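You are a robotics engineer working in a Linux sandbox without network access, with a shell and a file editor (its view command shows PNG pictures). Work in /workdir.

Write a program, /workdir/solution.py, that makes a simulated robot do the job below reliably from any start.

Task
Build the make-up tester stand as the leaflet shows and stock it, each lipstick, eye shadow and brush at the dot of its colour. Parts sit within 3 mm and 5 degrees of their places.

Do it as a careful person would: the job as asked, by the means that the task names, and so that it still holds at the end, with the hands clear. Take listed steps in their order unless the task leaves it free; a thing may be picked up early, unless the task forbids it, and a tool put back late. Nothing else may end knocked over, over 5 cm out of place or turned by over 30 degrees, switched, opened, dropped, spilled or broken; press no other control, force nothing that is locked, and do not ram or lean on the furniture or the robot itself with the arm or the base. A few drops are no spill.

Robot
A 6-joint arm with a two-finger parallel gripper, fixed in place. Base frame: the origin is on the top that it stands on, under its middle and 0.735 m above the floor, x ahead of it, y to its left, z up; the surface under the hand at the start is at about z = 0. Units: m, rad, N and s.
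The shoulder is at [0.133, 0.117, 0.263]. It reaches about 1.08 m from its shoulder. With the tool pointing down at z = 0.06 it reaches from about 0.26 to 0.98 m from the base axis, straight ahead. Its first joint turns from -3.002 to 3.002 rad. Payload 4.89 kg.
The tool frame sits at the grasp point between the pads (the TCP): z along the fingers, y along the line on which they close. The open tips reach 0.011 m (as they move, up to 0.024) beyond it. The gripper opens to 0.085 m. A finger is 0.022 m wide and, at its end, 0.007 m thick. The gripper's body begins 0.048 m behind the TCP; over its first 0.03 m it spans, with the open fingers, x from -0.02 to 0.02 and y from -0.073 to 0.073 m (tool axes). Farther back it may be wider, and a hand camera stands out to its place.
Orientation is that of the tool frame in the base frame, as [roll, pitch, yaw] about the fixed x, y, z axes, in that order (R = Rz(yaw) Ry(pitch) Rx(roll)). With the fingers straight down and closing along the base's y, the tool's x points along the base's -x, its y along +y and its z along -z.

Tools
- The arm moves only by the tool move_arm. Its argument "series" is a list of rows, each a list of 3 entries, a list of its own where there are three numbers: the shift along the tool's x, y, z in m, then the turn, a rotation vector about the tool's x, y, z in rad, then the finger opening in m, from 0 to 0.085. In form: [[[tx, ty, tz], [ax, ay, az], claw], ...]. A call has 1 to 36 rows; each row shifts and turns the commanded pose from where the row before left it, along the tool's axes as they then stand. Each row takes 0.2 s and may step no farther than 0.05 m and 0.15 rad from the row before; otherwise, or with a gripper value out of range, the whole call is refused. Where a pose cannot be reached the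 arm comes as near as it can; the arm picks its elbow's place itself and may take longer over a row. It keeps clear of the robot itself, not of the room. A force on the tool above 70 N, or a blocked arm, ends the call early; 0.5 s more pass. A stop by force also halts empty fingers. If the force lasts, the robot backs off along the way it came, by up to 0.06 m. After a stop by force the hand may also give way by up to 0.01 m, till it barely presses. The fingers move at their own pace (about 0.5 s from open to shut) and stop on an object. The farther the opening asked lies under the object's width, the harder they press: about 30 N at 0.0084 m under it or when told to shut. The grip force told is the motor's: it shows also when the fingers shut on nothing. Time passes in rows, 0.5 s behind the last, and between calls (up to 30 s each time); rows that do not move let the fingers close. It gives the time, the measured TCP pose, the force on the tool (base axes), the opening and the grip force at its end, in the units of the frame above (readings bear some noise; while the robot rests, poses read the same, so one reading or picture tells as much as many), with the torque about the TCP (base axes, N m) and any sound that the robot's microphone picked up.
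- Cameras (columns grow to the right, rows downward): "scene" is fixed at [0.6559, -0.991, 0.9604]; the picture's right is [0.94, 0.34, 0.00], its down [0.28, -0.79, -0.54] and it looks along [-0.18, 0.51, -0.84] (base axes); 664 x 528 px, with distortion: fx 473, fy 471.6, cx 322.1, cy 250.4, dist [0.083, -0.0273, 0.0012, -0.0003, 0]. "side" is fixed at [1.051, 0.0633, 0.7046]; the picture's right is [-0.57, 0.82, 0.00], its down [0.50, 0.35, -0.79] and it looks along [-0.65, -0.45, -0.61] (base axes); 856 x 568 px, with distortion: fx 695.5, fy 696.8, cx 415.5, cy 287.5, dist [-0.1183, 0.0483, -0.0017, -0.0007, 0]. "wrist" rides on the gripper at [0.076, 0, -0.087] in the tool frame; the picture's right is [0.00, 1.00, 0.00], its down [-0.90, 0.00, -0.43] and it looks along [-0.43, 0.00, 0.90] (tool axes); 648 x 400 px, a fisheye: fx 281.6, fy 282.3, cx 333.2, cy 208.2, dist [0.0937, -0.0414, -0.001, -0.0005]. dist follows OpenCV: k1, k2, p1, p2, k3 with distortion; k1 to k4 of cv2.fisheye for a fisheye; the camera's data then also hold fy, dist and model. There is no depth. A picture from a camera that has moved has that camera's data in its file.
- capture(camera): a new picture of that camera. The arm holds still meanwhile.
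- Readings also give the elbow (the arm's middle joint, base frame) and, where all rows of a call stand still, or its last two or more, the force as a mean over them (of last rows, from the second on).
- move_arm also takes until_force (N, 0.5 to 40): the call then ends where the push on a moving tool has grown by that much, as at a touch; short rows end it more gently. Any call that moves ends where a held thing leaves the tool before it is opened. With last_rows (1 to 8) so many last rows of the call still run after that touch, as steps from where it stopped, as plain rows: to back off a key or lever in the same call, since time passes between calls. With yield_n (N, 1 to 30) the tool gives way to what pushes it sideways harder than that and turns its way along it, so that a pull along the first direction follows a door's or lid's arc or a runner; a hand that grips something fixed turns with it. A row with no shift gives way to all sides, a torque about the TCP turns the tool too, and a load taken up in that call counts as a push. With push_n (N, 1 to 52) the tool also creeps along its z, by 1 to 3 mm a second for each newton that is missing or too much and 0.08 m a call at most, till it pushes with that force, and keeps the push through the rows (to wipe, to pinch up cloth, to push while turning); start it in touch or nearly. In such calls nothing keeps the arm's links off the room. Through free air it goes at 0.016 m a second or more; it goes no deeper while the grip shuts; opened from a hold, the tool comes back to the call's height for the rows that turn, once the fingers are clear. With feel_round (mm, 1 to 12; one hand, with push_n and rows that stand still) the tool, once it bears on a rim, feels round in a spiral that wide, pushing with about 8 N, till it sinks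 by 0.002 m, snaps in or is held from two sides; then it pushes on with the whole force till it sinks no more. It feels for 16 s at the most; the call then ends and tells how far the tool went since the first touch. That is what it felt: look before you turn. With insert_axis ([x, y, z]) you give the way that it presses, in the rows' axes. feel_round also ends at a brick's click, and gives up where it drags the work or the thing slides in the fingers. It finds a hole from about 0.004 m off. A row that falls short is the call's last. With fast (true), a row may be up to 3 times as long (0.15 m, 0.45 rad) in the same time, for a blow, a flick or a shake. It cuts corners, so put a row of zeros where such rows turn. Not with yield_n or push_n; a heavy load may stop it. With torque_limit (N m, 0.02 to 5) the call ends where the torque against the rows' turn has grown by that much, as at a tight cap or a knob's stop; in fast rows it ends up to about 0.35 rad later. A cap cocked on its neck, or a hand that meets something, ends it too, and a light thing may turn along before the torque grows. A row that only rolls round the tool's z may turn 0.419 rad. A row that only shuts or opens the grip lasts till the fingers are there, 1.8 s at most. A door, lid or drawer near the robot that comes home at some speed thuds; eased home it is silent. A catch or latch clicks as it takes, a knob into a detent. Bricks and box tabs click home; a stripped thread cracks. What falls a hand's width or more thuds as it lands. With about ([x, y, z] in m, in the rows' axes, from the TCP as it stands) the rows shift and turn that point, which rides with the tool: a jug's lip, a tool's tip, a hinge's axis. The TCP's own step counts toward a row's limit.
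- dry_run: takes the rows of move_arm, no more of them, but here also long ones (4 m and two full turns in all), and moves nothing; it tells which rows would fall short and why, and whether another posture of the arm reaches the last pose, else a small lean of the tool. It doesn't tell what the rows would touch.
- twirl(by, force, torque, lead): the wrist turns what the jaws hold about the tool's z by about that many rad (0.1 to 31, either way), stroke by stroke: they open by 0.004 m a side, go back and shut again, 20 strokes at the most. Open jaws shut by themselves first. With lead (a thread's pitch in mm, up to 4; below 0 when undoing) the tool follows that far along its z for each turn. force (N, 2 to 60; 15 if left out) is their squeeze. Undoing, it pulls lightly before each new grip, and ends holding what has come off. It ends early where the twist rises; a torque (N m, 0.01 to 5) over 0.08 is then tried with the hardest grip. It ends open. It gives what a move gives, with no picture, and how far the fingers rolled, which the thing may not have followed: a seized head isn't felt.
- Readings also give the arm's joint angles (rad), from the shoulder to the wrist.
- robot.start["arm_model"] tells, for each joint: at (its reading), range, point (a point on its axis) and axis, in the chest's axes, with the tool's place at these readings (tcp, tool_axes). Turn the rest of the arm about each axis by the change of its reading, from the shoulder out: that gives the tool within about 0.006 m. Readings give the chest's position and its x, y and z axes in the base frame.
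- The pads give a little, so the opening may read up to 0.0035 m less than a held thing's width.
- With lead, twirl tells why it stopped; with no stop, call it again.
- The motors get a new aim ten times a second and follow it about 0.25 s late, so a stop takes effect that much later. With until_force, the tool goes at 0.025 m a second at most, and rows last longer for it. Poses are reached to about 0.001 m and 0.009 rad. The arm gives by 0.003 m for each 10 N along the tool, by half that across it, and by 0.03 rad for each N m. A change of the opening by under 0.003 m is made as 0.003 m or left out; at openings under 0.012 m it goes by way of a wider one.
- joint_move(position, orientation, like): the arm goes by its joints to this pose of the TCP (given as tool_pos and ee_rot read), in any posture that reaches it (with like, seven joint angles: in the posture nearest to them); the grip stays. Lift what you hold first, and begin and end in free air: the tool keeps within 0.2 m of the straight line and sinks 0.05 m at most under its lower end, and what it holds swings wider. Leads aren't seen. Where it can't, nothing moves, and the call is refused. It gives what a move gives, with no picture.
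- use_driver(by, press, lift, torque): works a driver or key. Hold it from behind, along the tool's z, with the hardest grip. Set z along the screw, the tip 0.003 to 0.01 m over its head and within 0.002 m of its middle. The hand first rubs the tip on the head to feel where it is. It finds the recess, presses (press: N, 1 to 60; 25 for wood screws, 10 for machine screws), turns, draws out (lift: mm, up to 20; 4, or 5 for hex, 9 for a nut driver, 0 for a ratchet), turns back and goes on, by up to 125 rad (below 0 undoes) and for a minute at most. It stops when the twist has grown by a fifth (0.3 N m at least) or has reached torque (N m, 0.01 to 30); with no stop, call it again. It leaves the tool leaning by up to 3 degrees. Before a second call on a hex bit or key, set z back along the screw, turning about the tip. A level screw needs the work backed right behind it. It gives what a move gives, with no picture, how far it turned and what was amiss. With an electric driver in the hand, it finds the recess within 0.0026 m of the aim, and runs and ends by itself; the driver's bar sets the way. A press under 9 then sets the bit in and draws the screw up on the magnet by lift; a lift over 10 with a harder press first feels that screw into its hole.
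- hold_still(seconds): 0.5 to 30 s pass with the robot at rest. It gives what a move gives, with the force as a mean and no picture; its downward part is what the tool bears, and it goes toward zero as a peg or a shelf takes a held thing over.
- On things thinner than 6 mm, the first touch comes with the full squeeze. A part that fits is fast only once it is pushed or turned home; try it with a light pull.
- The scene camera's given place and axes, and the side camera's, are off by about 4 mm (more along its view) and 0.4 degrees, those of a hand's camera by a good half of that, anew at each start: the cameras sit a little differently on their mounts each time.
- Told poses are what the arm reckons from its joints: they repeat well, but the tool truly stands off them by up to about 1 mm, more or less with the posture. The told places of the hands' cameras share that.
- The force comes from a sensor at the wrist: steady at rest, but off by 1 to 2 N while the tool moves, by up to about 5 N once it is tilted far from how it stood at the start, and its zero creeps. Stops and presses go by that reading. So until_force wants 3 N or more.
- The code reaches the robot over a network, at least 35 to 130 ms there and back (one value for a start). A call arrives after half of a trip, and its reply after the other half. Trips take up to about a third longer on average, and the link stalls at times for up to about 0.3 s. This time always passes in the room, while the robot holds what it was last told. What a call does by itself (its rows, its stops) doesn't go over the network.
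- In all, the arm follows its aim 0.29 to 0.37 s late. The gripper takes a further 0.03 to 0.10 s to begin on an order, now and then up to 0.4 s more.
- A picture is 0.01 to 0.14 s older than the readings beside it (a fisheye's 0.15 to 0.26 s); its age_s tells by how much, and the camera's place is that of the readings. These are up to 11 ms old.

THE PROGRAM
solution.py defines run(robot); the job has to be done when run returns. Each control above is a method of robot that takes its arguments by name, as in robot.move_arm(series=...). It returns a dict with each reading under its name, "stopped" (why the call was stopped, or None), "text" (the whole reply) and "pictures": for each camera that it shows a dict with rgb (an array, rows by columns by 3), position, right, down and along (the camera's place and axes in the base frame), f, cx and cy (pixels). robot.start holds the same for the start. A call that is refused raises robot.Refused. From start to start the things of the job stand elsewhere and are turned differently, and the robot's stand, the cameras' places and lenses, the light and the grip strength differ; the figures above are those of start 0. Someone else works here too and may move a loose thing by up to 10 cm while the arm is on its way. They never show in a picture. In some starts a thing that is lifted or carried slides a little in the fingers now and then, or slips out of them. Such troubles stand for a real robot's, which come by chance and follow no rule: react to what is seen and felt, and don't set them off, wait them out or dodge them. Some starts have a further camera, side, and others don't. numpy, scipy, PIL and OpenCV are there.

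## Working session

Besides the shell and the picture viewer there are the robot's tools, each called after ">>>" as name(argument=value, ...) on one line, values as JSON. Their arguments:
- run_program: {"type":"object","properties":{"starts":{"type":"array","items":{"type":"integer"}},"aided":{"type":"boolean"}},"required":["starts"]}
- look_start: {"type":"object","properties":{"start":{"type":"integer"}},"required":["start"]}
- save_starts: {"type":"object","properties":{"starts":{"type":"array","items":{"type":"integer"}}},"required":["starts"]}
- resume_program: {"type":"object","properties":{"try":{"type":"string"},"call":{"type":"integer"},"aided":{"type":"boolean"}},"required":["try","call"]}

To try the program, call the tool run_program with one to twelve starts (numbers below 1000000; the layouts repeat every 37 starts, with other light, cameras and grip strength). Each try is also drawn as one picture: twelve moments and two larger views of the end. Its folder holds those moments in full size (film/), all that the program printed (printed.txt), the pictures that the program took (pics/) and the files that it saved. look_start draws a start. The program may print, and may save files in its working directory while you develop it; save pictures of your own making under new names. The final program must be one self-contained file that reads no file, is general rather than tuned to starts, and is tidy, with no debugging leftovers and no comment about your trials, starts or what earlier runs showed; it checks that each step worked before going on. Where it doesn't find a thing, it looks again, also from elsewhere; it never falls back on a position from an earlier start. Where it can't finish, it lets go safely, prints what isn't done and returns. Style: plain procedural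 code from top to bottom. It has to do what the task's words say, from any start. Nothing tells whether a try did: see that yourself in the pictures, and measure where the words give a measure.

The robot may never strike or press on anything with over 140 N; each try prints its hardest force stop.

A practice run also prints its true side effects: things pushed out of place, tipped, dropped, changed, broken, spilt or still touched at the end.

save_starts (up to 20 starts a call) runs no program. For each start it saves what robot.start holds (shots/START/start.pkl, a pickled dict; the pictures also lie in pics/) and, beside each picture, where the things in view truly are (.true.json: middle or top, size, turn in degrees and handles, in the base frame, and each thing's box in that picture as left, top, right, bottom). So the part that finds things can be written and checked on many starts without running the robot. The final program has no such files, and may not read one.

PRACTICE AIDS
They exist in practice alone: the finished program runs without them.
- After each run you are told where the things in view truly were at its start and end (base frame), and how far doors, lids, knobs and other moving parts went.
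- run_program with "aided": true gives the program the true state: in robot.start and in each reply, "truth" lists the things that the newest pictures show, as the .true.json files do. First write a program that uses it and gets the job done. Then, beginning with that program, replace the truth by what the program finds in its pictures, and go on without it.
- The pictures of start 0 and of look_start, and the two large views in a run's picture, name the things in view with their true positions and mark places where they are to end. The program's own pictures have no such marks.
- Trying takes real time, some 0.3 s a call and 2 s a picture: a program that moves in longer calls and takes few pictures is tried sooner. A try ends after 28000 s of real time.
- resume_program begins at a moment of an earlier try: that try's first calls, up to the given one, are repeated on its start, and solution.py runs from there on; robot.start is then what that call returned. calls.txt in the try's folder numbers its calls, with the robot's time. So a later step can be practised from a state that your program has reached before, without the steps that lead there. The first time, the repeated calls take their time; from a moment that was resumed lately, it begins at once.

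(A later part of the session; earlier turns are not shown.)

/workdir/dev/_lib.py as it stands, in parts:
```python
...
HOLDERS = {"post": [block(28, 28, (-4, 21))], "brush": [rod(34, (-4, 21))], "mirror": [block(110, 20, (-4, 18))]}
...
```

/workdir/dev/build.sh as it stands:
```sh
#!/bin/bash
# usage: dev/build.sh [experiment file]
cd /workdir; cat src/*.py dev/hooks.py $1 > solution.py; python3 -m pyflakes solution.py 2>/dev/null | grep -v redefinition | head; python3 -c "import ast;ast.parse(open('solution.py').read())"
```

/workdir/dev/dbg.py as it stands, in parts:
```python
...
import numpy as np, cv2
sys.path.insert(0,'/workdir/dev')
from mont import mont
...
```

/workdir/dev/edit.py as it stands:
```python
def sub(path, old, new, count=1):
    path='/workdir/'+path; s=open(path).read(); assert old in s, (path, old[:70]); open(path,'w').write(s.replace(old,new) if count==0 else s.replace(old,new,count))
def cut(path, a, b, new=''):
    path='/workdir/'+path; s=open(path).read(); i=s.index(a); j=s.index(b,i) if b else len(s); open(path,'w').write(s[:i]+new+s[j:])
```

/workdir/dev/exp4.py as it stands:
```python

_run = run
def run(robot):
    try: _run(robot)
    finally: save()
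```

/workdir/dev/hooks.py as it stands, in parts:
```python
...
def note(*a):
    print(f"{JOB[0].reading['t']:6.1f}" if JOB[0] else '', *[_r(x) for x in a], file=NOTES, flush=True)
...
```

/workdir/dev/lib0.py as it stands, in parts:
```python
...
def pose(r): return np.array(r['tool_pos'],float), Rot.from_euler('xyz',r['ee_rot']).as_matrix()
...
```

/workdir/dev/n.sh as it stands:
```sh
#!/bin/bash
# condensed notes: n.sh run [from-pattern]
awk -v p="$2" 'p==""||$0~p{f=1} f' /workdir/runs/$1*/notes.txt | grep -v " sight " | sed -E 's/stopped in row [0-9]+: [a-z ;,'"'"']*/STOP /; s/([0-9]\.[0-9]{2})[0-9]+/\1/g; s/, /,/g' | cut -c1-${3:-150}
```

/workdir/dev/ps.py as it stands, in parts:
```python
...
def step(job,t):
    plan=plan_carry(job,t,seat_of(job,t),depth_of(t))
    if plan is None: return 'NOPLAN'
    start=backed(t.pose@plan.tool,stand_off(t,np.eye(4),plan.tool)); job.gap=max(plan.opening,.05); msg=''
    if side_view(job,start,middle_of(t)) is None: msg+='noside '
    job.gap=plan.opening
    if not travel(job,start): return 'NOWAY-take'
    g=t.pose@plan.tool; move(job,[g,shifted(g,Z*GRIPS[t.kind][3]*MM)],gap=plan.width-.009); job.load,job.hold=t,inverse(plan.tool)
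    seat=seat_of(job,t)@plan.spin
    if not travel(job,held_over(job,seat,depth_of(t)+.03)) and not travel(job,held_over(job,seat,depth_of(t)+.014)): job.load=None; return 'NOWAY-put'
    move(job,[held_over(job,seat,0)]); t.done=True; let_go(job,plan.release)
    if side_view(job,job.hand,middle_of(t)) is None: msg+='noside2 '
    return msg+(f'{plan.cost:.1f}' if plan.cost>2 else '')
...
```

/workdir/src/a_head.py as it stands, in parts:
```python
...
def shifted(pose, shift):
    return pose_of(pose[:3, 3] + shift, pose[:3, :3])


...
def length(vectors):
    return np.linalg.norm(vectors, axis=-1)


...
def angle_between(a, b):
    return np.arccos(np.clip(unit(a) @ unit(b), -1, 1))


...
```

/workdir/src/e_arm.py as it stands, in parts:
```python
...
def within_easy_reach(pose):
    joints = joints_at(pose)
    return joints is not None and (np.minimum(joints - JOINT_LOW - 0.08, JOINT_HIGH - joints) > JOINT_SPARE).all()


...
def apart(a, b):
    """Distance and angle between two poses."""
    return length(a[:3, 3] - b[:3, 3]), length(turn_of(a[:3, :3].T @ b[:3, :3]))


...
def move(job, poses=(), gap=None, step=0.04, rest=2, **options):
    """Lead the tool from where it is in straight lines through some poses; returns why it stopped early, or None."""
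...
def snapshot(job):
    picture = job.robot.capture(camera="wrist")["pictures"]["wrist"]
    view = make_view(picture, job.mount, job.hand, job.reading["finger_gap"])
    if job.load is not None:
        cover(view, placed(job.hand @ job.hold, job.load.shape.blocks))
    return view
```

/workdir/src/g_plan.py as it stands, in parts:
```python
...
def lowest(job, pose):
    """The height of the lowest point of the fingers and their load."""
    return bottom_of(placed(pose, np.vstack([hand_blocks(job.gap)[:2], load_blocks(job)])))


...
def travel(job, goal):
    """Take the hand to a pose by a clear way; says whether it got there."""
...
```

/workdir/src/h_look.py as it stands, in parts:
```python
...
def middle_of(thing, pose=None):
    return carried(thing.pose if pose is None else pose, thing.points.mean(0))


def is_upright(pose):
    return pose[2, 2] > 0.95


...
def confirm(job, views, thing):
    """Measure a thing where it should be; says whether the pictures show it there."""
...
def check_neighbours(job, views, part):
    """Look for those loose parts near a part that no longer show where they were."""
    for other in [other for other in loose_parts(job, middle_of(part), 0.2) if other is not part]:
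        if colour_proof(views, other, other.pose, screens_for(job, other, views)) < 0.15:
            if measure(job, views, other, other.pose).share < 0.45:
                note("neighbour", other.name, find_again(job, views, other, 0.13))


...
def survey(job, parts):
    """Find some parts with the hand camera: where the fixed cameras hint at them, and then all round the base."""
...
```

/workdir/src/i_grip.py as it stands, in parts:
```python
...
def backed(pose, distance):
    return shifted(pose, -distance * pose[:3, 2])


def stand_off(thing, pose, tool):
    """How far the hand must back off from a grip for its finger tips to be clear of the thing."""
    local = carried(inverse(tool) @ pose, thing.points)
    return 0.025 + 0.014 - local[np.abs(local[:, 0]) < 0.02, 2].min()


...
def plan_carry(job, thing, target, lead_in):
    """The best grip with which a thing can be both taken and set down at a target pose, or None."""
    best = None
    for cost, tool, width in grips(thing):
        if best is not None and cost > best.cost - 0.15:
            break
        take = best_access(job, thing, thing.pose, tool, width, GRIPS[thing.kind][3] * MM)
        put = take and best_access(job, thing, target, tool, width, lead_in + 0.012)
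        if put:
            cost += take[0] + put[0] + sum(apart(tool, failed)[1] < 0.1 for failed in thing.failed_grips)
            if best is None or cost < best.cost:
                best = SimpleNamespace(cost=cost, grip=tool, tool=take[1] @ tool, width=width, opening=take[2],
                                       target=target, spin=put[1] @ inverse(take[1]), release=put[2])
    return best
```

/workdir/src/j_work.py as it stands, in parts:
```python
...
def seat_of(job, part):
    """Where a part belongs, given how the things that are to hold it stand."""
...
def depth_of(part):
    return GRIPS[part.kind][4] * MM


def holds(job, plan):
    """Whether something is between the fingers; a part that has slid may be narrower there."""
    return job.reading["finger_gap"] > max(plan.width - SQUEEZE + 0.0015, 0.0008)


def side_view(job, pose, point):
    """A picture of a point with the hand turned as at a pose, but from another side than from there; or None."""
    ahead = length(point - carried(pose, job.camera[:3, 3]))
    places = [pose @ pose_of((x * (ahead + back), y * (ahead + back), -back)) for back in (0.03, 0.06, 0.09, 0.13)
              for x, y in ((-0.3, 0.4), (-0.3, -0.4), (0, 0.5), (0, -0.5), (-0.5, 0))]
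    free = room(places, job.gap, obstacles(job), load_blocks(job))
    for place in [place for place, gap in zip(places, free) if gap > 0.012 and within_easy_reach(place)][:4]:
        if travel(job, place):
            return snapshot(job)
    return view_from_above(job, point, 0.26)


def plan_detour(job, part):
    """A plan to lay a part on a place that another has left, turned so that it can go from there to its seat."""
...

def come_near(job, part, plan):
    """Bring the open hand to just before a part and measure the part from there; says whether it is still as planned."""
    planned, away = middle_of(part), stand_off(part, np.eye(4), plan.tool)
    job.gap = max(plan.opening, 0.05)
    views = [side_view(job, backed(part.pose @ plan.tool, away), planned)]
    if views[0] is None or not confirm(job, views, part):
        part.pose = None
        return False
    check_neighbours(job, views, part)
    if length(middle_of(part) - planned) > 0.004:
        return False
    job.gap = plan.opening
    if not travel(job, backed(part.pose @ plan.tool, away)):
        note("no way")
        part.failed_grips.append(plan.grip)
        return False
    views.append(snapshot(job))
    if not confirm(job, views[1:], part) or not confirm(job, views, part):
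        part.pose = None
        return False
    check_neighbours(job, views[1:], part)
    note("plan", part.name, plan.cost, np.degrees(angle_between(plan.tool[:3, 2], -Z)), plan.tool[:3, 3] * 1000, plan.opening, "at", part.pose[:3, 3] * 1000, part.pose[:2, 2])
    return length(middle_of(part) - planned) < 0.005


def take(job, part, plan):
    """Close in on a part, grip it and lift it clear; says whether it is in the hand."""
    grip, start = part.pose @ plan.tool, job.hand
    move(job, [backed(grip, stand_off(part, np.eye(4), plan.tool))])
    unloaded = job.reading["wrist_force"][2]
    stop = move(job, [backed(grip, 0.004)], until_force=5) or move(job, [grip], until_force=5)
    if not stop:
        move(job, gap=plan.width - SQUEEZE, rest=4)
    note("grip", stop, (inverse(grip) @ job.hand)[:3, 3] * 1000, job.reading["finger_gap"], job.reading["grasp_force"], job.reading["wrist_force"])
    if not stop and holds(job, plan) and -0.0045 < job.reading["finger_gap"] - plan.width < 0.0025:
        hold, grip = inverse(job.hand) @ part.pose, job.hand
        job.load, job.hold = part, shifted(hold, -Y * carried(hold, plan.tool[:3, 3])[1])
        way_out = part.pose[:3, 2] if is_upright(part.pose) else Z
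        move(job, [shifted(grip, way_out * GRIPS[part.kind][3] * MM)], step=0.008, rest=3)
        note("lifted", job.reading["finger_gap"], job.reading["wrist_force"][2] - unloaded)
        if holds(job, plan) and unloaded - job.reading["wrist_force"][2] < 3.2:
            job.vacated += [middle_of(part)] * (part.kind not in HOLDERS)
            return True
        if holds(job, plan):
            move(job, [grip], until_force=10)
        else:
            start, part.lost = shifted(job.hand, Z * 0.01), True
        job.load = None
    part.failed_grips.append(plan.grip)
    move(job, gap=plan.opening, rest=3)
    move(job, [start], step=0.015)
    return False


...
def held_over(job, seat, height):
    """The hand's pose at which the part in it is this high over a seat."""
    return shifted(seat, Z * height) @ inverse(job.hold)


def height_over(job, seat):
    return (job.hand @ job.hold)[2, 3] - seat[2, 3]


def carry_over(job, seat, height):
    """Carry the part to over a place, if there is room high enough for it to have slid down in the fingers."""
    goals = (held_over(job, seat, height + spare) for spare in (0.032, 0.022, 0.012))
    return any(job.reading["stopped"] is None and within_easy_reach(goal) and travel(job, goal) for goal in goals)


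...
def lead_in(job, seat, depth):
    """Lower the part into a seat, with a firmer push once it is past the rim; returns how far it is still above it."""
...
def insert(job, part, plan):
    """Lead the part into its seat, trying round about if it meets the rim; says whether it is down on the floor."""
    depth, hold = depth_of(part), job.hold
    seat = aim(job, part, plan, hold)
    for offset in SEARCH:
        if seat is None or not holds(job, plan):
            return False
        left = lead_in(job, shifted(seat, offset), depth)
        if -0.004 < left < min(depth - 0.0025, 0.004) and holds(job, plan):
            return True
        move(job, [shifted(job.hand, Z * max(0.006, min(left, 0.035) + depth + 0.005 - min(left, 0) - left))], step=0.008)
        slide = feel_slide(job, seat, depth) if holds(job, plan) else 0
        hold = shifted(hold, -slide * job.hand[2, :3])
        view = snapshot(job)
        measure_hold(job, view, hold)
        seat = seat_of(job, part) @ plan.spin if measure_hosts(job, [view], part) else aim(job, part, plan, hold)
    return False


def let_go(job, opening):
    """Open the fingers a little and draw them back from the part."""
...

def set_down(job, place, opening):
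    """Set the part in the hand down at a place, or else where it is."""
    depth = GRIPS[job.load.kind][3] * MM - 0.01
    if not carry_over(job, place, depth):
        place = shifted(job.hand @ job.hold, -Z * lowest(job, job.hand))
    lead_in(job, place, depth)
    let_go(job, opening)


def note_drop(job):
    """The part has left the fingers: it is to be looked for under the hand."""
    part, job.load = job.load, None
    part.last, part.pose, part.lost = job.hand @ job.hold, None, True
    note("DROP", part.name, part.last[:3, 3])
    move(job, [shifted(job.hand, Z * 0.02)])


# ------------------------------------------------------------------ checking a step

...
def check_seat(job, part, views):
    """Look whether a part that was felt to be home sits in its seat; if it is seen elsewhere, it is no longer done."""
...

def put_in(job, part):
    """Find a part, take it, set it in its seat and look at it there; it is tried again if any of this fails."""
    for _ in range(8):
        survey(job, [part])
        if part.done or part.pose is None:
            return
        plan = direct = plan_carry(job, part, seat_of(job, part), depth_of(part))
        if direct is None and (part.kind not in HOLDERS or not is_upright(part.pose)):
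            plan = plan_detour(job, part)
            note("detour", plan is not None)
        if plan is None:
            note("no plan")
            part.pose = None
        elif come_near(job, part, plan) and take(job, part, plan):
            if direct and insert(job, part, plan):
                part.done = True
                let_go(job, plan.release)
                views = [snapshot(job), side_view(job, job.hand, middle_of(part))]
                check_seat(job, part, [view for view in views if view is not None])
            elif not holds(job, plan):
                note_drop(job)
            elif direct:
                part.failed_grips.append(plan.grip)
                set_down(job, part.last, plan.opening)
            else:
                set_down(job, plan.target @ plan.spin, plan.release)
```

```bash
cd /workdir; grep -n " 9[01]\.[0-9]" runs/013_start51/calls.txt | cut -c1-300 | head -4; python3 - <<'E'
import sys; sys.path.insert(0,'/workdir/dev')
from edit import *
cut('src/j_work.py','def holds(','def side_view','''def holds(job):
    """Whether something keeps the fingers apart."""
    return job.reading["finger_gap"] > job.gap + 0.0015 and "left the tool" not in (job.reading["stopped"] or "")


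''')
sub('src/j_work.py','holds(job, plan)','holds(job)',0)
sub('src/j_work.py','job.reading["stopped"] is None and within_easy_reach(goal)','holds(job) and within_easy_reach(goal)')
sub('src/j_work.py','''        if not holds(job) or not carry_over(''','''        if not carry_over(''')
sub('src/j_work.py','''        move(job, [shifted(job.hand, Z * max(0.006, min(left, 0.035) + depth + 0.005 - min(left, 0) - left))], step=0.008)
''','''        move(job, [shifted(job.hand, Z * max(0.006, np.clip(left, 0, 0.035) + depth + 0.005 - left))], step=0.008)
''')
cut('src/j_work.py','def come_near(','def take(','''def choose_plan(job, part):
    """The plan to carry a part to its seat, or else to a better place to take it from; or None."""
    plan = plan_carry(job, part, seat_of(job, part), depth_of(part))
    if plan is not None:
        plan.direct = True
    elif part.kind not in HOLDERS or not is_upright(part.pose):
        plan = plan_detour(job, part)
        note("detour", plan is not None)
    return plan


def come_near(job, part):
    """Bring the open hand to just before a part and measure the part from there. Returns the plan, or None."""
    views = []
    for _ in range(4):
        plan, expected = choose_plan(job, part), middle_of(part)
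        if plan is None:
            note("no plan")
            part.pose = None
            return None
        start = backed(part.pose @ plan.tool, stand_off(part, np.eye(4), plan.tool))
        job.gap = plan.opening if views else max(plan.opening, 0.05)
        if views and not travel(job, start):
            note("no way")
            part.failed_grips.append(plan.grip)
            return None
        views = views[:1] + [snapshot(job) if views else side_view(job, start, expected)]
        if views[-1] is None or not confirm(job, views[-1:], part) or len(views) > 1 and not confirm(job, views, part):
            part.pose = None
            return None
        check_neighbours(job, views[-1:], part)
        if len(views) > 1 and length(middle_of(part) - expected) < 0.004:
            note("plan", part.name, plan.cost, np.degrees(angle_between(plan.tool[:3, 2], -Z)), plan.tool[:3, 3] * 1000, plan.opening, "at", part.pose[:3, 3] * 1000, part.pose[:2, 2])
            return plan
    return None


''')
cut('src/j_work.py','def put_in(',None,'''def put_in(job, part):
    """Find a part, take it, set it in its seat and look at it there; it is tried again if any of this fails."""
    for _ in range(6):
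        if part.pose is None:
            survey(job, [part])
        if part.done or part.pose is None:
            return
        plan = come_near(job, part)
        if plan is None or not take(job, part, plan):
            continue
        if plan.direct and insert(job, part, plan):
            part.done = True
            let_go(job, plan.release)
            views = [snapshot(job), side_view(job, job.hand, middle_of(part))]
            check_seat(job, part, [view for view in views if view is not None])
        elif not holds(job):
            note_drop(job)
        elif plan.direct:
            part.failed_grips.append(plan.grip)
            set_down(job, part.last, plan.opening)
        else:
            set_down(job, plan.target @ plan.spin, plan.release)
''')
sub('src/i_grip.py','''release=put[2])''','''release=put[2], direct=False)''')
sub('src/j_work.py','''    if not carry_over(job, place, depth):
        place = shifted(job.hand @ job.hold, -Z * lowest(job, job.hand))
    lead_in(job, place, depth)
    let_go(job, opening)


def note_drop(job):
    """The part has left the fingers: it is to be looked for under the hand."""
    part, job.load = job.load, None
    part.last, part.pose, part.lost = job.hand @ job.hold, None, True
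    note("DROP", part.name, part.last[:3, 3])
    move(job, [shifted(job.hand, Z * 0.02)])
''','''    if not carry_over(job, place, depth):
        place = shifted(job.hand @ job.hold, -Z * lowest(job, job.hand))
    if holds(job):
        lead_in(job, place, depth)
        let_go(job, opening)
    else:
        note_drop(job)
''')
sub('src/j_work.py','def set_down(','''def note_drop(job):
    """The part has left the fingers: it is to be looked for under the hand."""
    part, job.load = job.load, None
    part.last, part.pose, part.lost = job.hand @ job.hold, None, True
    note("DROP", part.name, part.last[:3, 3])
    move(job, [shifted(job.hand, Z * 0.02)])


def set_down(''')
sub('src/j_work.py','''        elif not holds(job):
            note_drop(job)
        elif plan.direct:''','''        elif not holds(job):
            note_drop(job)
        elif plan.direct:''')
sub('dev/ps.py','''    if not travel(job,held_over(job,seat,depth_of(t)+.03)) and not travel(job,held_over(job,seat,depth_of(t)+.014)): job.load=None; return 'NOWAY-put\'''','''    L['holds']=lambda job:True
    if not carry_over(job,seat,depth_of(t)): job.load=None; return 'NOWAY-put'
    if height_over(job,seat)<depth_of(t)+.03: msg+='low \'''')
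E
dev/build.sh dev/exp4.py; cd dev;  (SEED=1 OMP_NUM_THREADS=1 timeout 1500 python3 ps.py > /tmp/ps1.txt 2>&1 &)
```

```text
38:38 90.9 s move_arm
```

>>> run_program(starts=[39,42,43,50,52,53,1], aided=true)

```text
start 39: the program ran to its end; ended at 863 s after 457 calls; force stops 0; side effects: none; picture: runs/014_start39/film.png
truly, at the start (base frame, m): tester stand base middle [0.374, -0.481, 0.012], turned 5.0 degrees; lipstick riser middle [0.471, -0.814, 0.018], turned 82.0 degrees; beige lipstick middle [0.34, -0.19, 0.04], turned 90.0 degrees; pink lipstick middle [0.269, -0.218, 0.04], turned -174.0 degrees; orange lipstick middle [0.345, -0.149, 0.04], turned -142.0 degrees; red lipstick middle [0.228, -0.298, 0.036], turned -135.0 degrees; purple lipstick middle [0.301, -0.295, 0.04], turned -20.0 degrees; brown lipstick middle [0.275, -0.156, 0.04], turned 18.0 degrees; blue eye shadow middle [0.486, -0.136, 0.013], turned 145.0 degrees; teal eye shadow middle [0.386, -0.289, 0.013], turned -75.0 degrees; green eye shadow middle [0.405, -0.11, 0.013], turned 90.0 degrees; yellow eye shadow middle [0.459, -0.271, 0.013], turned 96.0 degrees; grey eye shadow middle [0.428, -0.176, 0.013], turned -94.0 degrees; bronzer brush middle [0.356, -0.744, 0.071], turned 82.0 degrees; blush brush middle [0.363, -0.694, 0.067], turned 82.0 degrees; eye brush middle [0.35, -0.793, 0.062], turned 82.0 degrees
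truly, at the end (base frame, m): tester stand base middle [0.374, -0.481, 0.012], turned 5.0 degrees; lipstick riser middle [0.351, -0.476, 0.031], turned -175.0 degrees; beige lipstick middle [0.27, -0.484, 0.066], turned 36.0 degrees; pink lipstick middle [0.303, -0.481, 0.066], turned 161.0 degrees; orange lipstick middle [0.335, -0.478, 0.066], turned -137.0 degrees; red lipstick middle [0.368, -0.475, 0.066], turned -130.0 degrees; purple lipstick middle [0.401, -0.472, 0.066], turned -14.0 degrees; brown lipstick middle [0.434, -0.469, 0.066], turned 67.0 degrees; blue eye shadow middle [0.277, -0.546, 0.026], turned -164.0 degrees; teal eye shadow middle [0.328, -0.542, 0.026], turned -115.0 degrees; green eye shadow middle [0.379, -0.537, 0.026], turned 5.0 degrees; yellow eye shadow middle [0.43, -0.532, 0.026], turned 57.0 degrees; grey eye shadow middle [0.48, -0.527, 0.026], turned -88.0 degrees; bronzer brush middle [0.349, -0.744, 0.071], turned 84.0 degrees; blush brush middle [0.354, -0.694, 0.067], turned 84.0 degrees; eye brush middle [0.344, -0.793, 0.062], turned 84.0 degrees
Stopped: a step of the leaflet could not be finished
Not done: header, eye brush, blush brush, bronzer brush

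start 42: the program ran to its end; ended at 966 s after 339 calls; force stops 0; side effects: none; picture: runs/014_start42/film.png
truly, at the start (base frame, m): tester stand base middle [0.49, -0.393, 0.012], turned 97.0 degrees; lipstick riser middle [0.139, -0.451, 0.018], turned -5.0 degrees; beige lipstick middle [0.779, -0.32, 0.04], turned 146.0 degrees; pink lipstick middle [0.707, -0.268, 0.04], turned 26.0 degrees; orange lipstick middle [0.83, -0.34, 0.04], turned 0.0 degrees; red lipstick middle [0.705, -0.226, 0.036], turned -156.0 degrees; purple lipstick middle [0.681, -0.307, 0.04], turned -95.0 degrees; brown lipstick middle [0.815, -0.268, 0.04], turned 3.0 degrees; blue eye shadow middle [0.82, -0.476, 0.013], turned -35.0 degrees; teal eye shadow middle [0.68, -0.405, 0.013], turned 0.0 degrees; green eye shadow middle [0.866, -0.397, 0.013], turned 148.0 degrees; yellow eye shadow middle [0.72, -0.463, 0.013], turned 0.0 degrees; grey eye shadow middle [0.76, -0.405, 0.013], turned 0.0 degrees; bronzer brush middle [0.206, -0.334, 0.071], turned -5.0 degrees; blush brush middle [0.255, -0.339, 0.067], turned -5.0 degrees; eye brush middle [0.156, -0.329, 0.062], turned -5.0 degrees
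truly, at the end (base frame, m): tester stand base middle [0.49, -0.393, 0.012], turned 97.0 degrees; lipstick riser middle [0.484, -0.415, 0.031], turned -83.0 degrees; beige lipstick middle [0.494, -0.497, 0.066], turned 48.0 degrees; pink lipstick middle [0.49, -0.465, 0.066], turned 63.0 degrees; orange lipstick middle [0.485, -0.432, 0.066], turned 37.0 degrees; red lipstick middle [0.481, -0.399, 0.066], turned -180.0 degrees; purple lipstick middle [0.477, -0.367, 0.066], turned -44.0 degrees; brown lipstick middle [0.473, -0.333, 0.066], turned 85.0 degrees; blue eye shadow middle [0.558, -0.487, 0.026], turned -103.0 degrees; teal eye shadow middle [0.552, -0.437, 0.026], turned 22.0 degrees; green eye shadow middle [0.546, -0.386, 0.026], turned 65.0 degrees; yellow eye shadow middle [0.539, -0.336, 0.026], turned 39.0 degrees; grey eye shadow middle [0.533, -0.285, 0.026], turned 53.0 degrees; bronzer brush middle [0.206, -0.333, 0.071], turned -6.0 degrees; blush brush middle [0.255, -0.338, 0.067], turned -6.0 degrees; eye brush middle [0.156, -0.329, 0.062], turned -6.0 degrees
Stopped: a step of the leaflet could not be finished
Not done: left post, right post, mirror, header, eye brush, blush brush, bronzer brush

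start 43: the program ran to its end; ended at 1208 s after 644 calls; force stops 0; side effects: none; picture: runs/014_start43/film.png
truly, at the start (base frame, m): tester stand base middle [0.527, -0.022, 0.012], turned -68.0 degrees; lipstick riser middle [0.351, -0.287, 0.018], turned 42.0 degrees; beige lipstick middle [0.711, 0.231, 0.04], turned 42.0 degrees; pink lipstick middle [0.674, 0.272, 0.04], turned 42.0 degrees; orange lipstick middle [0.76, 0.265, 0.04], turned 152.0 degrees; red lipstick middle [0.602, 0.208, 0.04], turned -82.0 degrees; purple lipstick middle [0.694, 0.191, 0.04], turned 99.0 degrees; brown lipstick middle [0.725, 0.35, 0.04], turned -171.0 degrees; blue eye shadow middle [0.823, 0.168, 0.013], turned 42.0 degrees; teal eye shadow middle [0.66, 0.123, 0.013], turned 118.0 degrees; green eye shadow middle [0.842, 0.238, 0.013], turned -179.0 degrees; yellow eye shadow middle [0.754, 0.078, 0.013], turned -169.0 degrees; grey eye shadow middle [0.747, 0.16, 0.013], turned -15.0 degrees; bronzer brush middle [0.309, -0.159, 0.071], turned 42.0 degrees; blush brush middle [0.346, -0.125, 0.067], turned 42.0 degrees; eye brush middle [0.272, -0.192, 0.062], turned 42.0 degrees
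truly, at the end (base frame, m): tester stand base middle [0.528, -0.022, 0.012], turned -68.0 degrees; lipstick riser middle [0.527, 0.001, 0.031], turned 112.0 degrees; beige lipstick middle [0.496, 0.077, 0.066], turned -49.0 degrees; pink lipstick middle [0.509, 0.047, 0.066], turned -26.0 degrees; orange lipstick middle [0.521, 0.016, 0.066], turned 83.0 degrees; red lipstick middle [0.533, -0.014, 0.066], turned -150.0 degrees; purple lipstick middle [0.546, -0.045, 0.066], turned 31.0 degrees; brown lipstick middle [0.557, -0.075, 0.066], turned 121.0 degrees; blue eye shadow middle [0.438, 0.052, 0.026], turned 19.0 degrees; teal eye shadow middle [0.457, 0.006, 0.026], turned -173.0 degrees; green eye shadow middle [0.476, -0.042, 0.026], turned 149.0 degrees; yellow eye shadow middle [0.494, -0.089, 0.026], turned -133.0 degrees; grey eye shadow middle [0.513, -0.137, 0.026], turned 22.0 degrees; bronzer brush middle [0.626, -0.101, 0.072], turned 22.0 degrees; blush brush middle [0.592, -0.114, 0.068], turned -82.0 degrees; eye brush middle [0.559, -0.128, 0.063], turned -69.0 degrees
The stand is built and stocked.

start 50: the program ran to its end; ended at 1060 s after 565 calls; force stops 0; side effects: none; picture: runs/014_start50/film.png
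truly, at the start (base frame, m): tester stand base middle [0.438, -0.36, 0.012], turned 90.0 degrees; lipstick riser middle [0.154, -0.459, 0.018], turned -9.0 degrees; beige lipstick middle [0.763, -0.323, 0.04], turned -64.0 degrees; pink lipstick middle [0.769, -0.25, 0.04], turned 25.0 degrees; orange lipstick middle [0.822, -0.337, 0.04], turned -3.0 degrees; red lipstick middle [0.638, -0.242, 0.04], turned -167.0 degrees; purple lipstick middle [0.687, -0.38, 0.04], turned -141.0 degrees; brown lipstick middle [0.814, -0.261, 0.04], turned 95.0 degrees; blue eye shadow middle [0.786, -0.458, 0.013], turned -3.0 degrees; teal eye shadow middle [0.643, -0.425, 0.013], turned -13.0 degrees; green eye shadow middle [0.846, -0.438, 0.013], turned 58.0 degrees; yellow eye shadow middle [0.704, -0.479, 0.013], turned -18.0 degrees; grey eye shadow middle [0.749, -0.398, 0.013], turned -3.0 degrees; bronzer brush middle [0.228, -0.347, 0.071], turned -9.0 degrees; blush brush middle [0.277, -0.355, 0.067], turned -9.0 degrees; eye brush middle [0.178, -0.339, 0.062], turned -9.0 degrees
truly, at the end (base frame, m): tester stand base middle [0.438, -0.36, 0.012], turned 90.0 degrees; lipstick riser middle [0.429, -0.382, 0.031], turned 89.0 degrees; beige lipstick middle [0.428, -0.465, 0.066], turned -169.0 degrees; pink lipstick middle [0.428, -0.432, 0.066], turned -65.0 degrees; orange lipstick middle [0.429, -0.399, 0.066], turned -93.0 degrees; red lipstick middle [0.429, -0.366, 0.066], turned -123.0 degrees; purple lipstick middle [0.43, -0.333, 0.066], turned -66.0 degrees; brown lipstick middle [0.43, -0.3, 0.066], turned -174.0 degrees; blue eye shadow middle [0.492, -0.463, 0.026], turned -49.0 degrees; teal eye shadow middle [0.493, -0.412, 0.026], turned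 -76.0 degrees; green eye shadow middle [0.494, -0.361, 0.026], turned 57.0 degrees; yellow eye shadow middle [0.493, -0.31, 0.026], turned 41.0 degrees; grey eye shadow middle [0.494, -0.259, 0.026], turned 57.0 degrees; bronzer brush middle [0.377, -0.25, 0.072], turned 125.0 degrees; blush brush middle [0.413, -0.25, 0.068], turned 155.0 degrees; eye brush middle [0.448, -0.25, 0.063], turned 66.0 degrees
The stand is built and stocked.

start 52: the program ran to its end; ended at 866 s after 454 calls; force stops 0; side effects: none; picture: runs/014_start52/film.png
truly, at the start (base frame, m): tester stand base middle [0.441, -0.396, 0.012], turned 81.0 degrees; lipstick riser middle [0.169, -0.422, 0.018], turned 0.0 degrees; beige lipstick middle [0.775, -0.357, 0.04], turned 165.0 degrees; pink lipstick middle [0.699, -0.225, 0.036], turned 139.0 degrees; orange lipstick middle [0.798, -0.31, 0.04], turned -72.0 degrees; red lipstick middle [0.66, -0.261, 0.04], turned 51.0 degrees; purple lipstick middle [0.671, -0.339, 0.04], turned -145.0 degrees; brown lipstick middle [0.884, -0.227, 0.036], turned 39.0 degrees; blue eye shadow middle [0.8, -0.463, 0.013], turned 0.0 degrees; teal eye shadow middle [0.639, -0.394, 0.013], turned 25.0 degrees; green eye shadow middle [0.856, -0.426, 0.013], turned 143.0 degrees; yellow eye shadow middle [0.738, -0.462, 0.013], turned 12.0 degrees; grey eye shadow middle [0.76, -0.405, 0.013], turned 0.0 degrees; bronzer brush middle [0.225, -0.318, 0.071], turned -1.0 degrees; blush brush middle [0.275, -0.319, 0.067], turned -1.0 degrees; eye brush middle [0.175, -0.318, 0.062], turned -1.0 degrees
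truly, at the end (base frame, m): tester stand base middle [0.441, -0.396, 0.012], turned 82.0 degrees; lipstick riser middle [0.43, -0.417, 0.031], turned 82.0 degrees; beige lipstick middle [0.418, -0.499, 0.066], turned 67.0 degrees; pink lipstick middle [0.423, -0.466, 0.066], turned 40.0 degrees; orange lipstick middle [0.428, -0.433, 0.066], turned -20.0 degrees; red lipstick middle [0.433, -0.401, 0.066], turned 102.0 degrees; purple lipstick middle [0.438, -0.368, 0.066], turned -93.0 degrees; brown lipstick middle [0.443, -0.336, 0.066], turned 120.0 degrees; blue eye shadow middle [0.482, -0.505, 0.026], turned -53.0 degrees; teal eye shadow middle [0.489, -0.455, 0.026], turned -28.0 degrees; green eye shadow middle [0.497, -0.404, 0.026], turned 45.0 degrees; yellow eye shadow middle [0.504, -0.354, 0.026], turned 34.0 degrees; grey eye shadow middle [0.512, -0.303, 0.026], turned 51.0 degrees; bronzer brush middle [0.396, -0.278, 0.072], turned 111.0 degrees; blush brush middle [0.432, -0.283, 0.068], turned -9.0 degrees; eye brush middle [0.467, -0.288, 0.063], turned 65.0 degrees
The stand is built and stocked.

start 53: the program ran to its end; ended at 878 s after 474 calls; force stops 0; side effects: none; picture: runs/014_start53/film.png
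truly, at the start (base frame, m): tester stand base middle [0.379, -0.463, 0.012], turned 173.0 degrees; lipstick riser middle [0.468, -0.746, 0.018], turned 101.0 degrees; beige lipstick middle [0.311, -0.169, 0.04], turned -88.0 degrees; pink lipstick middle [0.267, -0.224, 0.04], turned -45.0 degrees; orange lipstick middle [0.34, -0.12, 0.04], turned 90.0 degrees; red lipstick middle [0.253, -0.306, 0.04], turned -70.0 degrees; purple lipstick middle [0.352, -0.252, 0.04], turned 126.0 degrees; brown lipstick middle [0.227, -0.162, 0.036], turned 57.0 degrees; blue eye shadow middle [0.433, -0.133, 0.013], turned -139.0 degrees; teal eye shadow middle [0.405, -0.27, 0.013], turned 90.0 degrees; green eye shadow middle [0.396, -0.067, 0.013], turned 157.0 degrees; yellow eye shadow middle [0.463, -0.23, 0.013], turned 90.0 degrees; grey eye shadow middle [0.405, -0.19, 0.013], turned 90.0 degrees; bronzer brush middle [0.336, -0.716, 0.071], turned 101.0 degrees; blush brush middle [0.326, -0.667, 0.067], turned 101.0 degrees; eye brush middle [0.346, -0.765, 0.062], turned 101.0 degrees
truly, at the end (base frame, m): tester stand base middle [0.379, -0.463, 0.012], turned 173.0 degrees; lipstick riser middle [0.4, -0.474, 0.031], turned -7.0 degrees; beige lipstick middle [0.482, -0.483, 0.066], turned -126.0 degrees; pink lipstick middle [0.45, -0.479, 0.066], turned -38.0 degrees; orange lipstick middle [0.416, -0.476, 0.066], turned 97.0 degrees; red lipstick middle [0.384, -0.472, 0.066], turned -46.0 degrees; purple lipstick middle [0.351, -0.469, 0.066], turned 134.0 degrees; brown lipstick middle [0.318, -0.465, 0.066], turned 80.0 degrees; blue eye shadow middle [0.487, -0.42, 0.026], turned -101.0 degrees; teal eye shadow middle [0.437, -0.414, 0.026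], turned -172.0 degrees; green eye shadow middle [0.386, -0.408, 0.026], turned -105.0 degrees; yellow eye shadow middle [0.336, -0.401, 0.026], turned 128.0 degrees; grey eye shadow middle [0.285, -0.395, 0.026], turned 23.0 degrees; bronzer brush middle [0.262, -0.512, 0.072], turned -26.0 degrees; blush brush middle [0.326, -0.668, 0.067], turned 101.0 degrees; eye brush middle [0.272, -0.44, 0.063], turned 170.0 degrees
Stopped: a step of the leaflet could not be finished
Not done: blush brush

start 1: the program ran to its end; ended at 846 s after 453 calls; force stops 0; side effects: none; picture: runs/014_start1/film.png
truly, at the start (base frame, m): tester stand base middle [0.435, -0.449, 0.012], turned -91.0 degrees; lipstick riser middle [0.446, -0.755, 0.018], turned 93.0 degrees; beige lipstick middle [0.321, -0.168, 0.04], turned 43.0 degrees; pink lipstick middle [0.183, -0.136, 0.009], turned -88.0 degrees; orange lipstick middle [0.34, -0.07, 0.04], turned 90.0 degrees; red lipstick middle [0.264, -0.246, 0.04], turned -17.0 degrees; purple lipstick middle [0.307, -0.255, 0.04], turned 19.0 degrees; brown lipstick middle [0.266, -0.112, 0.04], turned 127.0 degrees; blue eye shadow middle [0.485, -0.102, 0.013], turned 50.0 degrees; teal eye shadow middle [0.397, -0.262, 0.013], turned 54.0 degrees; green eye shadow middle [0.405, -0.06, 0.013], turned 90.0 degrees; yellow eye shadow middle [0.463, -0.18, 0.013], turned 90.0 degrees; grey eye shadow middle [0.373, -0.132, 0.013], turned 74.0 degrees; bronzer brush middle [0.32, -0.707, 0.071], turned 93.0 degrees; blush brush middle [0.317, -0.657, 0.067], turned 93.0 degrees; eye brush middle [0.323, -0.757, 0.062], turned 93.0 degrees
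truly, at the end (base frame, m): tester stand base middle [0.435, -0.449, 0.012], turned -91.0 degrees; lipstick riser middle [0.443, -0.427, 0.031], turned 88.0 degrees; beige lipstick middle [0.446, -0.344, 0.066], turned -43.0 degrees; pink lipstick middle [0.445, -0.377, 0.066], turned -20.0 degrees; orange lipstick middle [0.444, -0.41, 0.066], turned -170.0 degrees; red lipstick middle [0.442, -0.443, 0.066], turned 87.0 degrees; purple lipstick middle [0.442, -0.476, 0.066], turned 93.0 degrees; brown lipstick middle [0.441, -0.509, 0.066], turned 51.0 degrees; blue eye shadow middle [0.381, -0.346, 0.026], turned 5.0 degrees; teal eye shadow middle [0.38, -0.396, 0.026], turned 100.0 degrees; green eye shadow middle [0.379, -0.447, 0.026], turned 89.0 degrees; yellow eye shadow middle [0.378, -0.499, 0.026], turned 133.0 degrees; grey eye shadow middle [0.376, -0.55, 0.026], turned -17.0 degrees; bronzer brush middle [0.495, -0.561, 0.072], turned -163.0 degrees; blush brush middle [0.458, -0.559, 0.068], turned -74.0 degrees; eye brush middle [0.422, -0.559, 0.063], turned 47.0 degrees
The stand is built and stocked.
```

```bash
cd /workdir; cat /tmp/ps1.txt; dev/n.sh 014_start39 "" 150 | grep -v "sight\|costs" | sed -n '/===== left post/,$p' | head -90
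```

```text
1 20s pink lipstick:3.3
6 111s mirror:3.7
16 50s blush brush:3.5 bronzer brush:2.5
22 40s blush brush:3.5
26 36s blush brush:2.6
31 32s bronzer brush:2.0
 481.0 ===== left post
 486.4 confirm left post [0.78,1.08,0.0] 0.74 0.70 0.59
 489.3 confirm left post [-0.47,0.01,0.00] 0.21 0.87 0.77
 489.3 confirm left post [0.03,0.41,0.64] 0.46 0.79 0.68
 489.3 plan left post 0.07 0.0 [0.0,0.0,120.48] 0.02 at [343.15,-847.51,4.02] [-0.00,-0.00]
 497.3 grip None [0.01,0.35,0.10] 0.01 21.7 [-0.2,0.7,0.8]
 499.5 lifted 0.01 -1.2
 507.4 hold [0.24,-0.12,-0.00] [-0.10,-0.01,-0.01] 0.58 0.50
 507.4 hold [0.33,-0.15,0.00] [-0.10,-0.66,-0.02] 0.66 0.57
 507.4 host base [-0.03,0.33,-0.00] [-0.0,0.0,0.18] 0.92 0.18
 512.9 touch 4 True [-0.49,-0.19,2.41] [-0.1,0.6,1.5] [-0.17,-0.01,-0.03]
 514.1 touch 12 True [0.62,0.12,1.62] [-0.2,0.2,-0.4] [-0.14,-0.1,0.0]
 520.4 host base [0.45,-0.36,-0.00] [-0.0,0.0,-0.18] 0.92 0.26
 520.4 sits? left post [-0.31,-0.03,-0.62] 0.10 0.47 0.83 0.74
 520.4 ===== right post
 527.9 confirm right post [-0.06,2.08,0.0] 0.77 0.63 0.53
 530.4 confirm right post [-0.24,-0.65,0.00] 0.21 0.71 0.63
 530.4 confirm right post [0.19,0.41,0.58] 0.46 0.65 0.55
 530.4 plan right post 0.27 15.0 [4.00,-0.0,119.95] 0.02 at [336.55,-897.42,3.72] [-0.00,0.00]
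 538.3 grip None [-0.02,-0.18,0.17] 0.01 22.4 [0.0,1.1,1.2]
 540.5 lifted 0.01 -1.8
 547.5 hold [-0.44,0.17,-0.00] [0.00,0.08,-0.00] 0.79 0.60
 547.5 hold [-0.62,0.17,-0.01] [0.00,0.18,-0.00] 0.79 0.60
 547.5 host base [-0.38,-0.17,0.00] [0.0,-0.0,0.03] 0.97 0.41
 553.2 touch 4 True [0.48,-0.25,-0.19] [-0.5,1.5,1.1] [-0.12,-0.11,0.05]
 559.5 host base [0.01,-0.13,-0.02] [0.0,-0.0,0.04] 0.98 0.39
 559.5 sits? right post [0.48,-0.14,-0.17] 0.20 0.45 0.60 0.52
 559.5 ===== mirror
 564.4 confirm mirror [1.33,0.83,-0.0] 0.3 0.57 0.34
 567.4 confirm mirror [-2.10,-2.24,0.0] 0.3 0.64 0.64
 567.4 confirm mirror [2.03,2.00,-0.31] 0.3 0.57 0.42
 567.4 plan mirror 0.06 0.0 [0.0,0.0,101.39] 0.01 at [290.51,-784.34,1.68] [-0.00,-0.00]
 574.7 grip None [-0.66,0.58,-0.02] 0.00 23.5 [1.1,-0.2,1.4]
 576.9 lifted 0.00 -0.8
 586.3 host base [0.32,0.07,-0.00] [0.0,0.0,-0.06] 0.93 0.48
 586.3 host left post [-0.05,0.10,-0.0] [-0.30,-0.15,0.06] 0.26 0.02
 586.3 host right post [0.02,-0.15,-0.00] [0.06,-0.28,-0.02] 0.44 0.38
 596.0 touch 4 True [0.83,0.97,-1.80] [-0.5,0.5,1.4] [-0.05,-0.09,0.0]
 602.0 host base [-0.24,0.19,0.00] [0.0,-0.0,-0.02] 0.83 0.10
 602.0 host left post [-0.05,0.01,-0.00] [0.03,-0.38,0.11] 0.60 0.19
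 602.0 host right post [-0.01,-0.21,-0.01] [-0.27,0.27,0.29] 0.73 0.46
 602.0 sits? mirror [0.23,-0.20,0.16] 0.60 0.3 0.78 0.39
 602.0 ===== header
 609.3 confirm header [-0.37,3.92,0.00] 0.81 0.89 0.56
 611.9 confirm header [-1.54,-10.66,0.00] 0.88 0.97 0.82
 611.9 confirm header [0.09,0.49,0.33] 0.85 0.97 0.67
 614.1 confirm header [0.02,-0.11,-0.00] 0.88 0.96 0.76
 614.1 confirm header [0.01,0.00,-0.06] 0.85 0.96 0.65
 614.1 plan header 0.84 0.0 [-40.0,0.0,35.18] 0.03 at [411.10,-806.34,4.35] [-0.00,0.00]
 621.2 grip None [-0.19,-0.07,-0.44] 0.02 22.8 [-0.2,0.2,1.1]
 623.2 lifted 0.02 -0.7
 625.2 STOPPED STOP 
 630.4 DROP header [0.43,-0.36,0.20]
 631.9 visit [0.43,-0.36,0.0]
 640.0 visit [0.39,-0.79,0.0]
 650.6 confirm eye brush [-0.14,0.50,0.28] 0.74 0.76 0.62
 650.6 confirm blush brush [-0.52,-0.38,0.41] 0.72 0.79 0.62
 650.6 confirm bronzer brush [-1.48,-0.47,-0.32] 0.58 0.69 0.54
 657.2 confirm header [-7.99,-5.71,0.00] 0.69 0.62 0.28
 659.4 confirm header [-1.37,4.94,-0.0] 0.87 0.65 0.56
 659.4 confirm header [-0.11,0.91,0.73] 0.80 0.63 0.39
 661.4 confirm header [0.13,0.44,-0.00] 0.87 0.64 0.56
 661.4 confirm header [0.06,-0.46,-0.40] 0.81 0.64 0.40
 661.4 plan header 0.42 0.0 [-20.0,0.0,35.18] 0.03 at [403.79,-796.36,-4.14] [-0.00,0.00]
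 668.5 grip None [-0.30,0.38,-0.23] 0.03 25.9 [0.5,-0.1,0.7]
 675.1 confirm header [-2.39,0.09,-0.0] 0.85 0.40 0.22
 678.6 confirm header [8.43,1.26,-0.00] 0.89 0.72 0.52
 678.6 confirm header [0.09,-0.40,-0.24] 0.80 0.61 0.37
 680.9 confirm header [-0.04,0.17,0.0] 0.88 0.74 0.53
 680.9 confirm header [-0.00,0.00,0.04] 0.80 0.62 0.38
 680.9 plan header 1.22 15.0 [-54.06,0.0,34.66] 0.03 at [409.88,-795.22,-4.34] [-0.00,0.00]
 684.3 grip STOP [-1.32,-0.31,-21.59] 0.03 0.0 [0.3,-0.2,3.6]
 692.0 confirm header [-8.17,-3.80,-0.00] 0.83 0.44 0.36
 695.9 confirm header [-0.58,2.63,-0.00] 0.87 0.67 0.58
 695.9 confirm header [0.02,-0.41,-0.31] 0.85 0.51 0.43
 695.9 plan header 1.41 0.0 [-20.0,0.0,35.18] 0.03 at [401.13,-796.81,-4.66] [-0.00,0.00]
 703.0 grip None [0.74,0.64,-0.04] 0.03 26.9 [0.4,0.4,1.7]
 709.9 confirm header [-2.68,-1.12,-0.00] 0.82 0.41 0.23
 714.1 confirm header [-0.12,0.87,-0.00] 0.88 0.69 0.48
 714.1 confirm header [0.03,-0.64,-0.19] 0.85 0.54 0.33
 714.1 plan header 2.38 15.0 [-54.06,0.0,34.66] 0.03 at [398.35,-797.70,-4.85] [-0.00,0.00]
 717.5 grip STOP [-0.44,-0.72,-21.74] 0.03 0.0 [-0.8,0.8,1.5]
 725.8 confirm header [-0.80,-3.32,-0.00] 0.83 0.42 0.34
 730.9 confirm header [-0.19,1.30,-0.00] 0.87 0.65 0.57
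 730.9 confirm header [0.00,-0.19,-0.08] 0.85 0.50 0.42
 730.9 plan header 2.63 0.0 [-20.0,0.0,35.18] 0.03 at [397.35,-799.93,-4.94] [-0.00,0.00]
 738.0 grip None [-0.45,0.05,-0.32] 0.03 26.3 [0.1,0.4,0.9]
 741.3 ===== header
 745.6 confirm header [-4.11,0.59,-0.00] 0.91 0.39 0.20
 750.4 confirm header [0.38,-0.88,-0.00] 0.89 0.69 0.50
```

```bash
cd /workdir; dev/n.sh 014_start42 "" 150 | grep -v "sight\|costs" | sed -n '/===== left post/,$p' | head -30; echo; dev/n.sh 014_start53 "" 150 | grep -v "sight\|costs" | sed -n '/brush$/,$p' | grep -v "host\|hold\|confirm" | head -30
```

```text
 571.8 ===== left post
 578.6 confirm left post [-0.18,-0.00,0.0] 0.66 0.63 0.53
 584.1 confirm left post [-0.15,-0.27,0.0] 0.26 0.77 0.67
 584.1 confirm left post [-0.26,0.20,-0.23] 0.45 0.71 0.61
 584.1 plan left post 0.32 15.0 [4.00,-0.0,119.95] 0.02 at [99.91,-323.23,3.40] [0.00,-0.00]
 591.9 grip None [0.29,0.25,0.29] 0.01 33.0 [0.5,-0.2,0.7]
 594.0 lifted 0.01 -1.2
 610.9 touch 4 True [0.00,-0.25,0.00] [0.4,0.1,0.7] [-0.13,0.04,0.02]
 614.7 visit [0.09,-0.32,0.0]
 614.7 confirm right post [-8.0,-8.0,-0.0] 1.0 0.0 0.0
 614.7 confirm mirror [-8.10,-8.02,0.0] 0.3 0.0 0.0
 614.7 confirm header [-8.00,-7.99,0.0] 1.0 0.0 0.0
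 614.7 confirm eye brush [-8.0,-8.0,-0.0] 1.0 0.0 0.0
 614.7 confirm blush brush [-8.0,-8.0,-0.0] 1.0 0.0 0.0
 614.7 confirm bronzer brush [-8.0,-8.0,0.0] 1.0 0.0 0.0
 614.7 visit [0.17,-0.67,0.0]
 614.7 visit [0.70,-0.26,0.0]
 614.7 visit [0.48,-0.14,0.0]
 614.7 visit [0.09,-0.32,0.0]
 614.7 confirm right post [-8.0,-8.0,-0.0] 1.0 0.0 0.0
 614.7 confirm mirror [-8.10,-8.02,0.0] 0.3 0.0 0.0
 614.7 confirm header [-8.00,-7.99,0.0] 1.0 0.0 0.0
 614.7 confirm eye brush [-8.0,-8.0,-0.0] 1.0 0.0 0.0
 614.7 confirm blush brush [-8.0,-8.0,-0.0] 1.0 0.0 0.0
 614.7 confirm bronzer brush [-8.0,-8.0,0.0] 1.0 0.0 0.0
 614.7 visit [0.17,-0.66,0.0]
 614.7 visit [-0.04,-0.27,0.0]
 614.7 confirm right post [-8.0,-8.0,-0.0] 1.0 0.0 0.0
 614.7 confirm mirror [-8.10,-8.02,0.0] 0.3 0.0 0.0
 614.7 confirm header [-8.00,-7.99,0.0] 1.0 0.0 0.0

 609.8 ===== blush brush
 609.8 no plan
 609.8 visit [0.32,-0.66,0.0]
 645.6 no plan
 645.6 visit [0.32,-0.66,0.0]
 658.6 no plan
 658.6 visit [0.32,-0.66,0.0]
 672.2 no plan
 672.2 visit [0.32,-0.66,0.0]
 686.9 no plan
 686.9 visit [0.32,-0.67,0.0]
 701.1 no plan
 701.1 ===== bronzer brush
 713.2 visit [0.33,-0.71,0.0]
 735.5 plan bronzer brush 2.58 45.0 [17.41,4.66,84.03] 0.02 at [335.62,-716.71,4.20] [-0.00,0.00]
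 742.8 grip None [-0.01,-0.24,0.15] 0.01 30.3 [-0.6,-0.6,0.2]
 744.9 lifted 0.01 -0.8
 759.6 touch 4 True [0.28,0.39,0.24] [1.3,-0.7,-0.1] [-0.01,0.06,0.03]
 766.5 sits? bronzer brush [-0.44,0.28,-0.30] 0.11 0.79 0.72 0.29
 766.5 ===== eye brush
 775.6 plan eye brush 0.70 30.0 [7.74,-0.0,79.42] 0.02 at [345.10,-765.55,3.81] [-0.00,-0.00]
 783.5 grip None [-0.26,-0.16,-1.06] 0.01 30.3 [0.1,-1.1,0.4]
 785.6 lifted 0.01 -1.3
 801.0 touch 4 True [-0.71,-0.01,-0.00] [-1.1,0.2,1.0] [-0.02,-0.1,0.09]
 807.6 sits? eye brush [0.36,-0.23,-0.29] 0.03 0.66 0.88 0.32
 807.6 ===== blush brush
 807.6 no plan
 807.6 visit [0.32,-0.66,0.0]
 821.9 no plan
 821.9 visit [0.32,-0.67,0.0]
```

```bash
cd /workdir; dev/n.sh 014_start39 "sight header" 150 | tail -n +4 | head -14; cat dev/ls.py dev/show.py; cd dev; python3 ls.py 014_start39 620 662
```

```text
  61.8 costs lipstick [[0.00,0.14,0.15,1.29,0.64,0.14],[0.09,0.00,0.23,1.20,0.27,0.27],[0.33,0.46,0.05,0.58,1.02,0.23],[0.63,0.41,0.18,0.17,0.69,0.42]
  61.8 costs shadow [[0.00,0.16,0.49,0.40,0.17],[0.09,0.02,0.37,0.47,0.27],[0.48,0.52,0.00,0.09,0.16],[0.41,0.71,0.12,0.00,0.04],[0.20,0.48,0.17,0.04,
  61.8 ===== riser
  70.5 confirm riser [0.14,0.14,-0.0] 0.89 0.93 0.93
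  74.5 confirm riser [-0.29,-0.23,0.00] 0.74 0.73 0.71
  74.5 confirm riser [0.10,0.25,0.32] 0.81 0.85 0.84
  74.5 plan riser 0.16 0.0 [0.0,0.0,34.70] 0.04 at [471.41,-814.69,3.67] [0.00,0.00]
  81.6 grip None [-0.19,-0.44,-0.41] 0.03 22.8 [0.0,0.0,1.1]
  83.4 lifted 0.03 -2.5
  90.4 TRUE-hold [0.72,-0.29,-0.17] {'tilt': 0}
  90.4 hold [0.84,-0.11,-0.01] [0.00,-0.00,-0.04] 0.78 0.52
  90.4 hold [0.86,-0.11,-0.00] [-0.00,-0.01,-0.04] 0.78 0.52
  90.4 host base [0.20,0.40,-0.00] [0.0,0.0,0.03] 1.0 0.32
  95.5 touch 4 True [0.07,0.68,-0.14] [0.2,0.2,1.1] [-0.08,0.04,0.0]
import pickle,sys
D=pickle.load(open(f'/workdir/runs/{sys.argv[1]}/log.pkl','rb'))
print('; '.join(f"{i} {e['t']:.0f} {e['tag'].split('<')[0][:6]}" for i,e in enumerate(D['log']) if float(sys.argv[2])<=e['t']<=float(sys.argv[3])))
from data import *
# usage: show.py run name idx... : overlays of a thing at its logged (next) pose
run,name=sys.argv[1:3]; job,D,V=load(run); t=[x for x in job.things if x.name==name][0]
ims=[]; sc=float(os.environ.get('SC',1.4)); W=int(os.environ.get('W',560)); N=int(os.environ.get('N',3))
for a in sys.argv[3:]:
    i=int(a); e0=D['log'][i]; e=D['log'][min(i+1,len(D['log'])-1)]; pose=e0['hand']@(e if e['load']==name else e0)['hold'] if e0['load']==name else e['poses'][name]
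    if pose is None: pose=e0['poses'][name]
    ims.append(draw(L,V[i],[(t.shape,pose)] if pose is not None else [(job.base.shape,e0['poses']['base'])],sc,(W,min(W,int(400*sc)))))
cv2.imwrite('/workdir/v/a.png',np.vstack([np.hstack(ims[i:i+N]+[ims[0]*0]*(N-len(ims[i:i+N]))) for i in range(0,len(ims),N)]))
92 630 aim; 93 634 view_f; 94 637 view_f; 95 640 view_f; 96 645 view_f; 97 648 view_f; 98 651 view_f; 99 657 side_v; 100 659 come_n; 101 661 come_n
```

```bash
cd /workdir; grep "sight header" runs/014_start39/notes.txt | awk '$1>620' | head -8 | cut -c1-120; cd dev; SC=1.2 W=600 python3 show.py 014_start39 header 96 97 98 99 100 101
```

```text
 640.0 sight header [0.6157, -0.3458, 0.0148] 1.0 0.3085 0.6583 0.388 0.1886
 640.0 sight header [0.6152, -0.3959, 0.0158] 1.0 0.289 0.6048 0.3527 0.185
 640.0 sight header [0.6156, -0.2899, 0.0149] 1.0 0.2742 0.5989 0.3792 0.2055
 640.0 sight header [0.6156, -0.2911, 0.0149] 1.0 0.2447 0.6015 0.3741 0.2034
 640.0 sight header [0.6197, -0.3401, 0.0109] 0.0011 0.3184 0.6342 0.3932 0.1889
 640.0 sight header [0.6195, -0.3402, 0.0109] -0.0011 0.3103 0.6373 0.3933 0.189
 640.0 sight header [0.6196, -0.3117, 0.011] 0.0011 0.2956 0.612 0.3455 0.1769
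 640.0 sight header [0.6193, -0.3924, 0.0117] 0.0009 0.2942 0.6285 0.2996 0.1625
```

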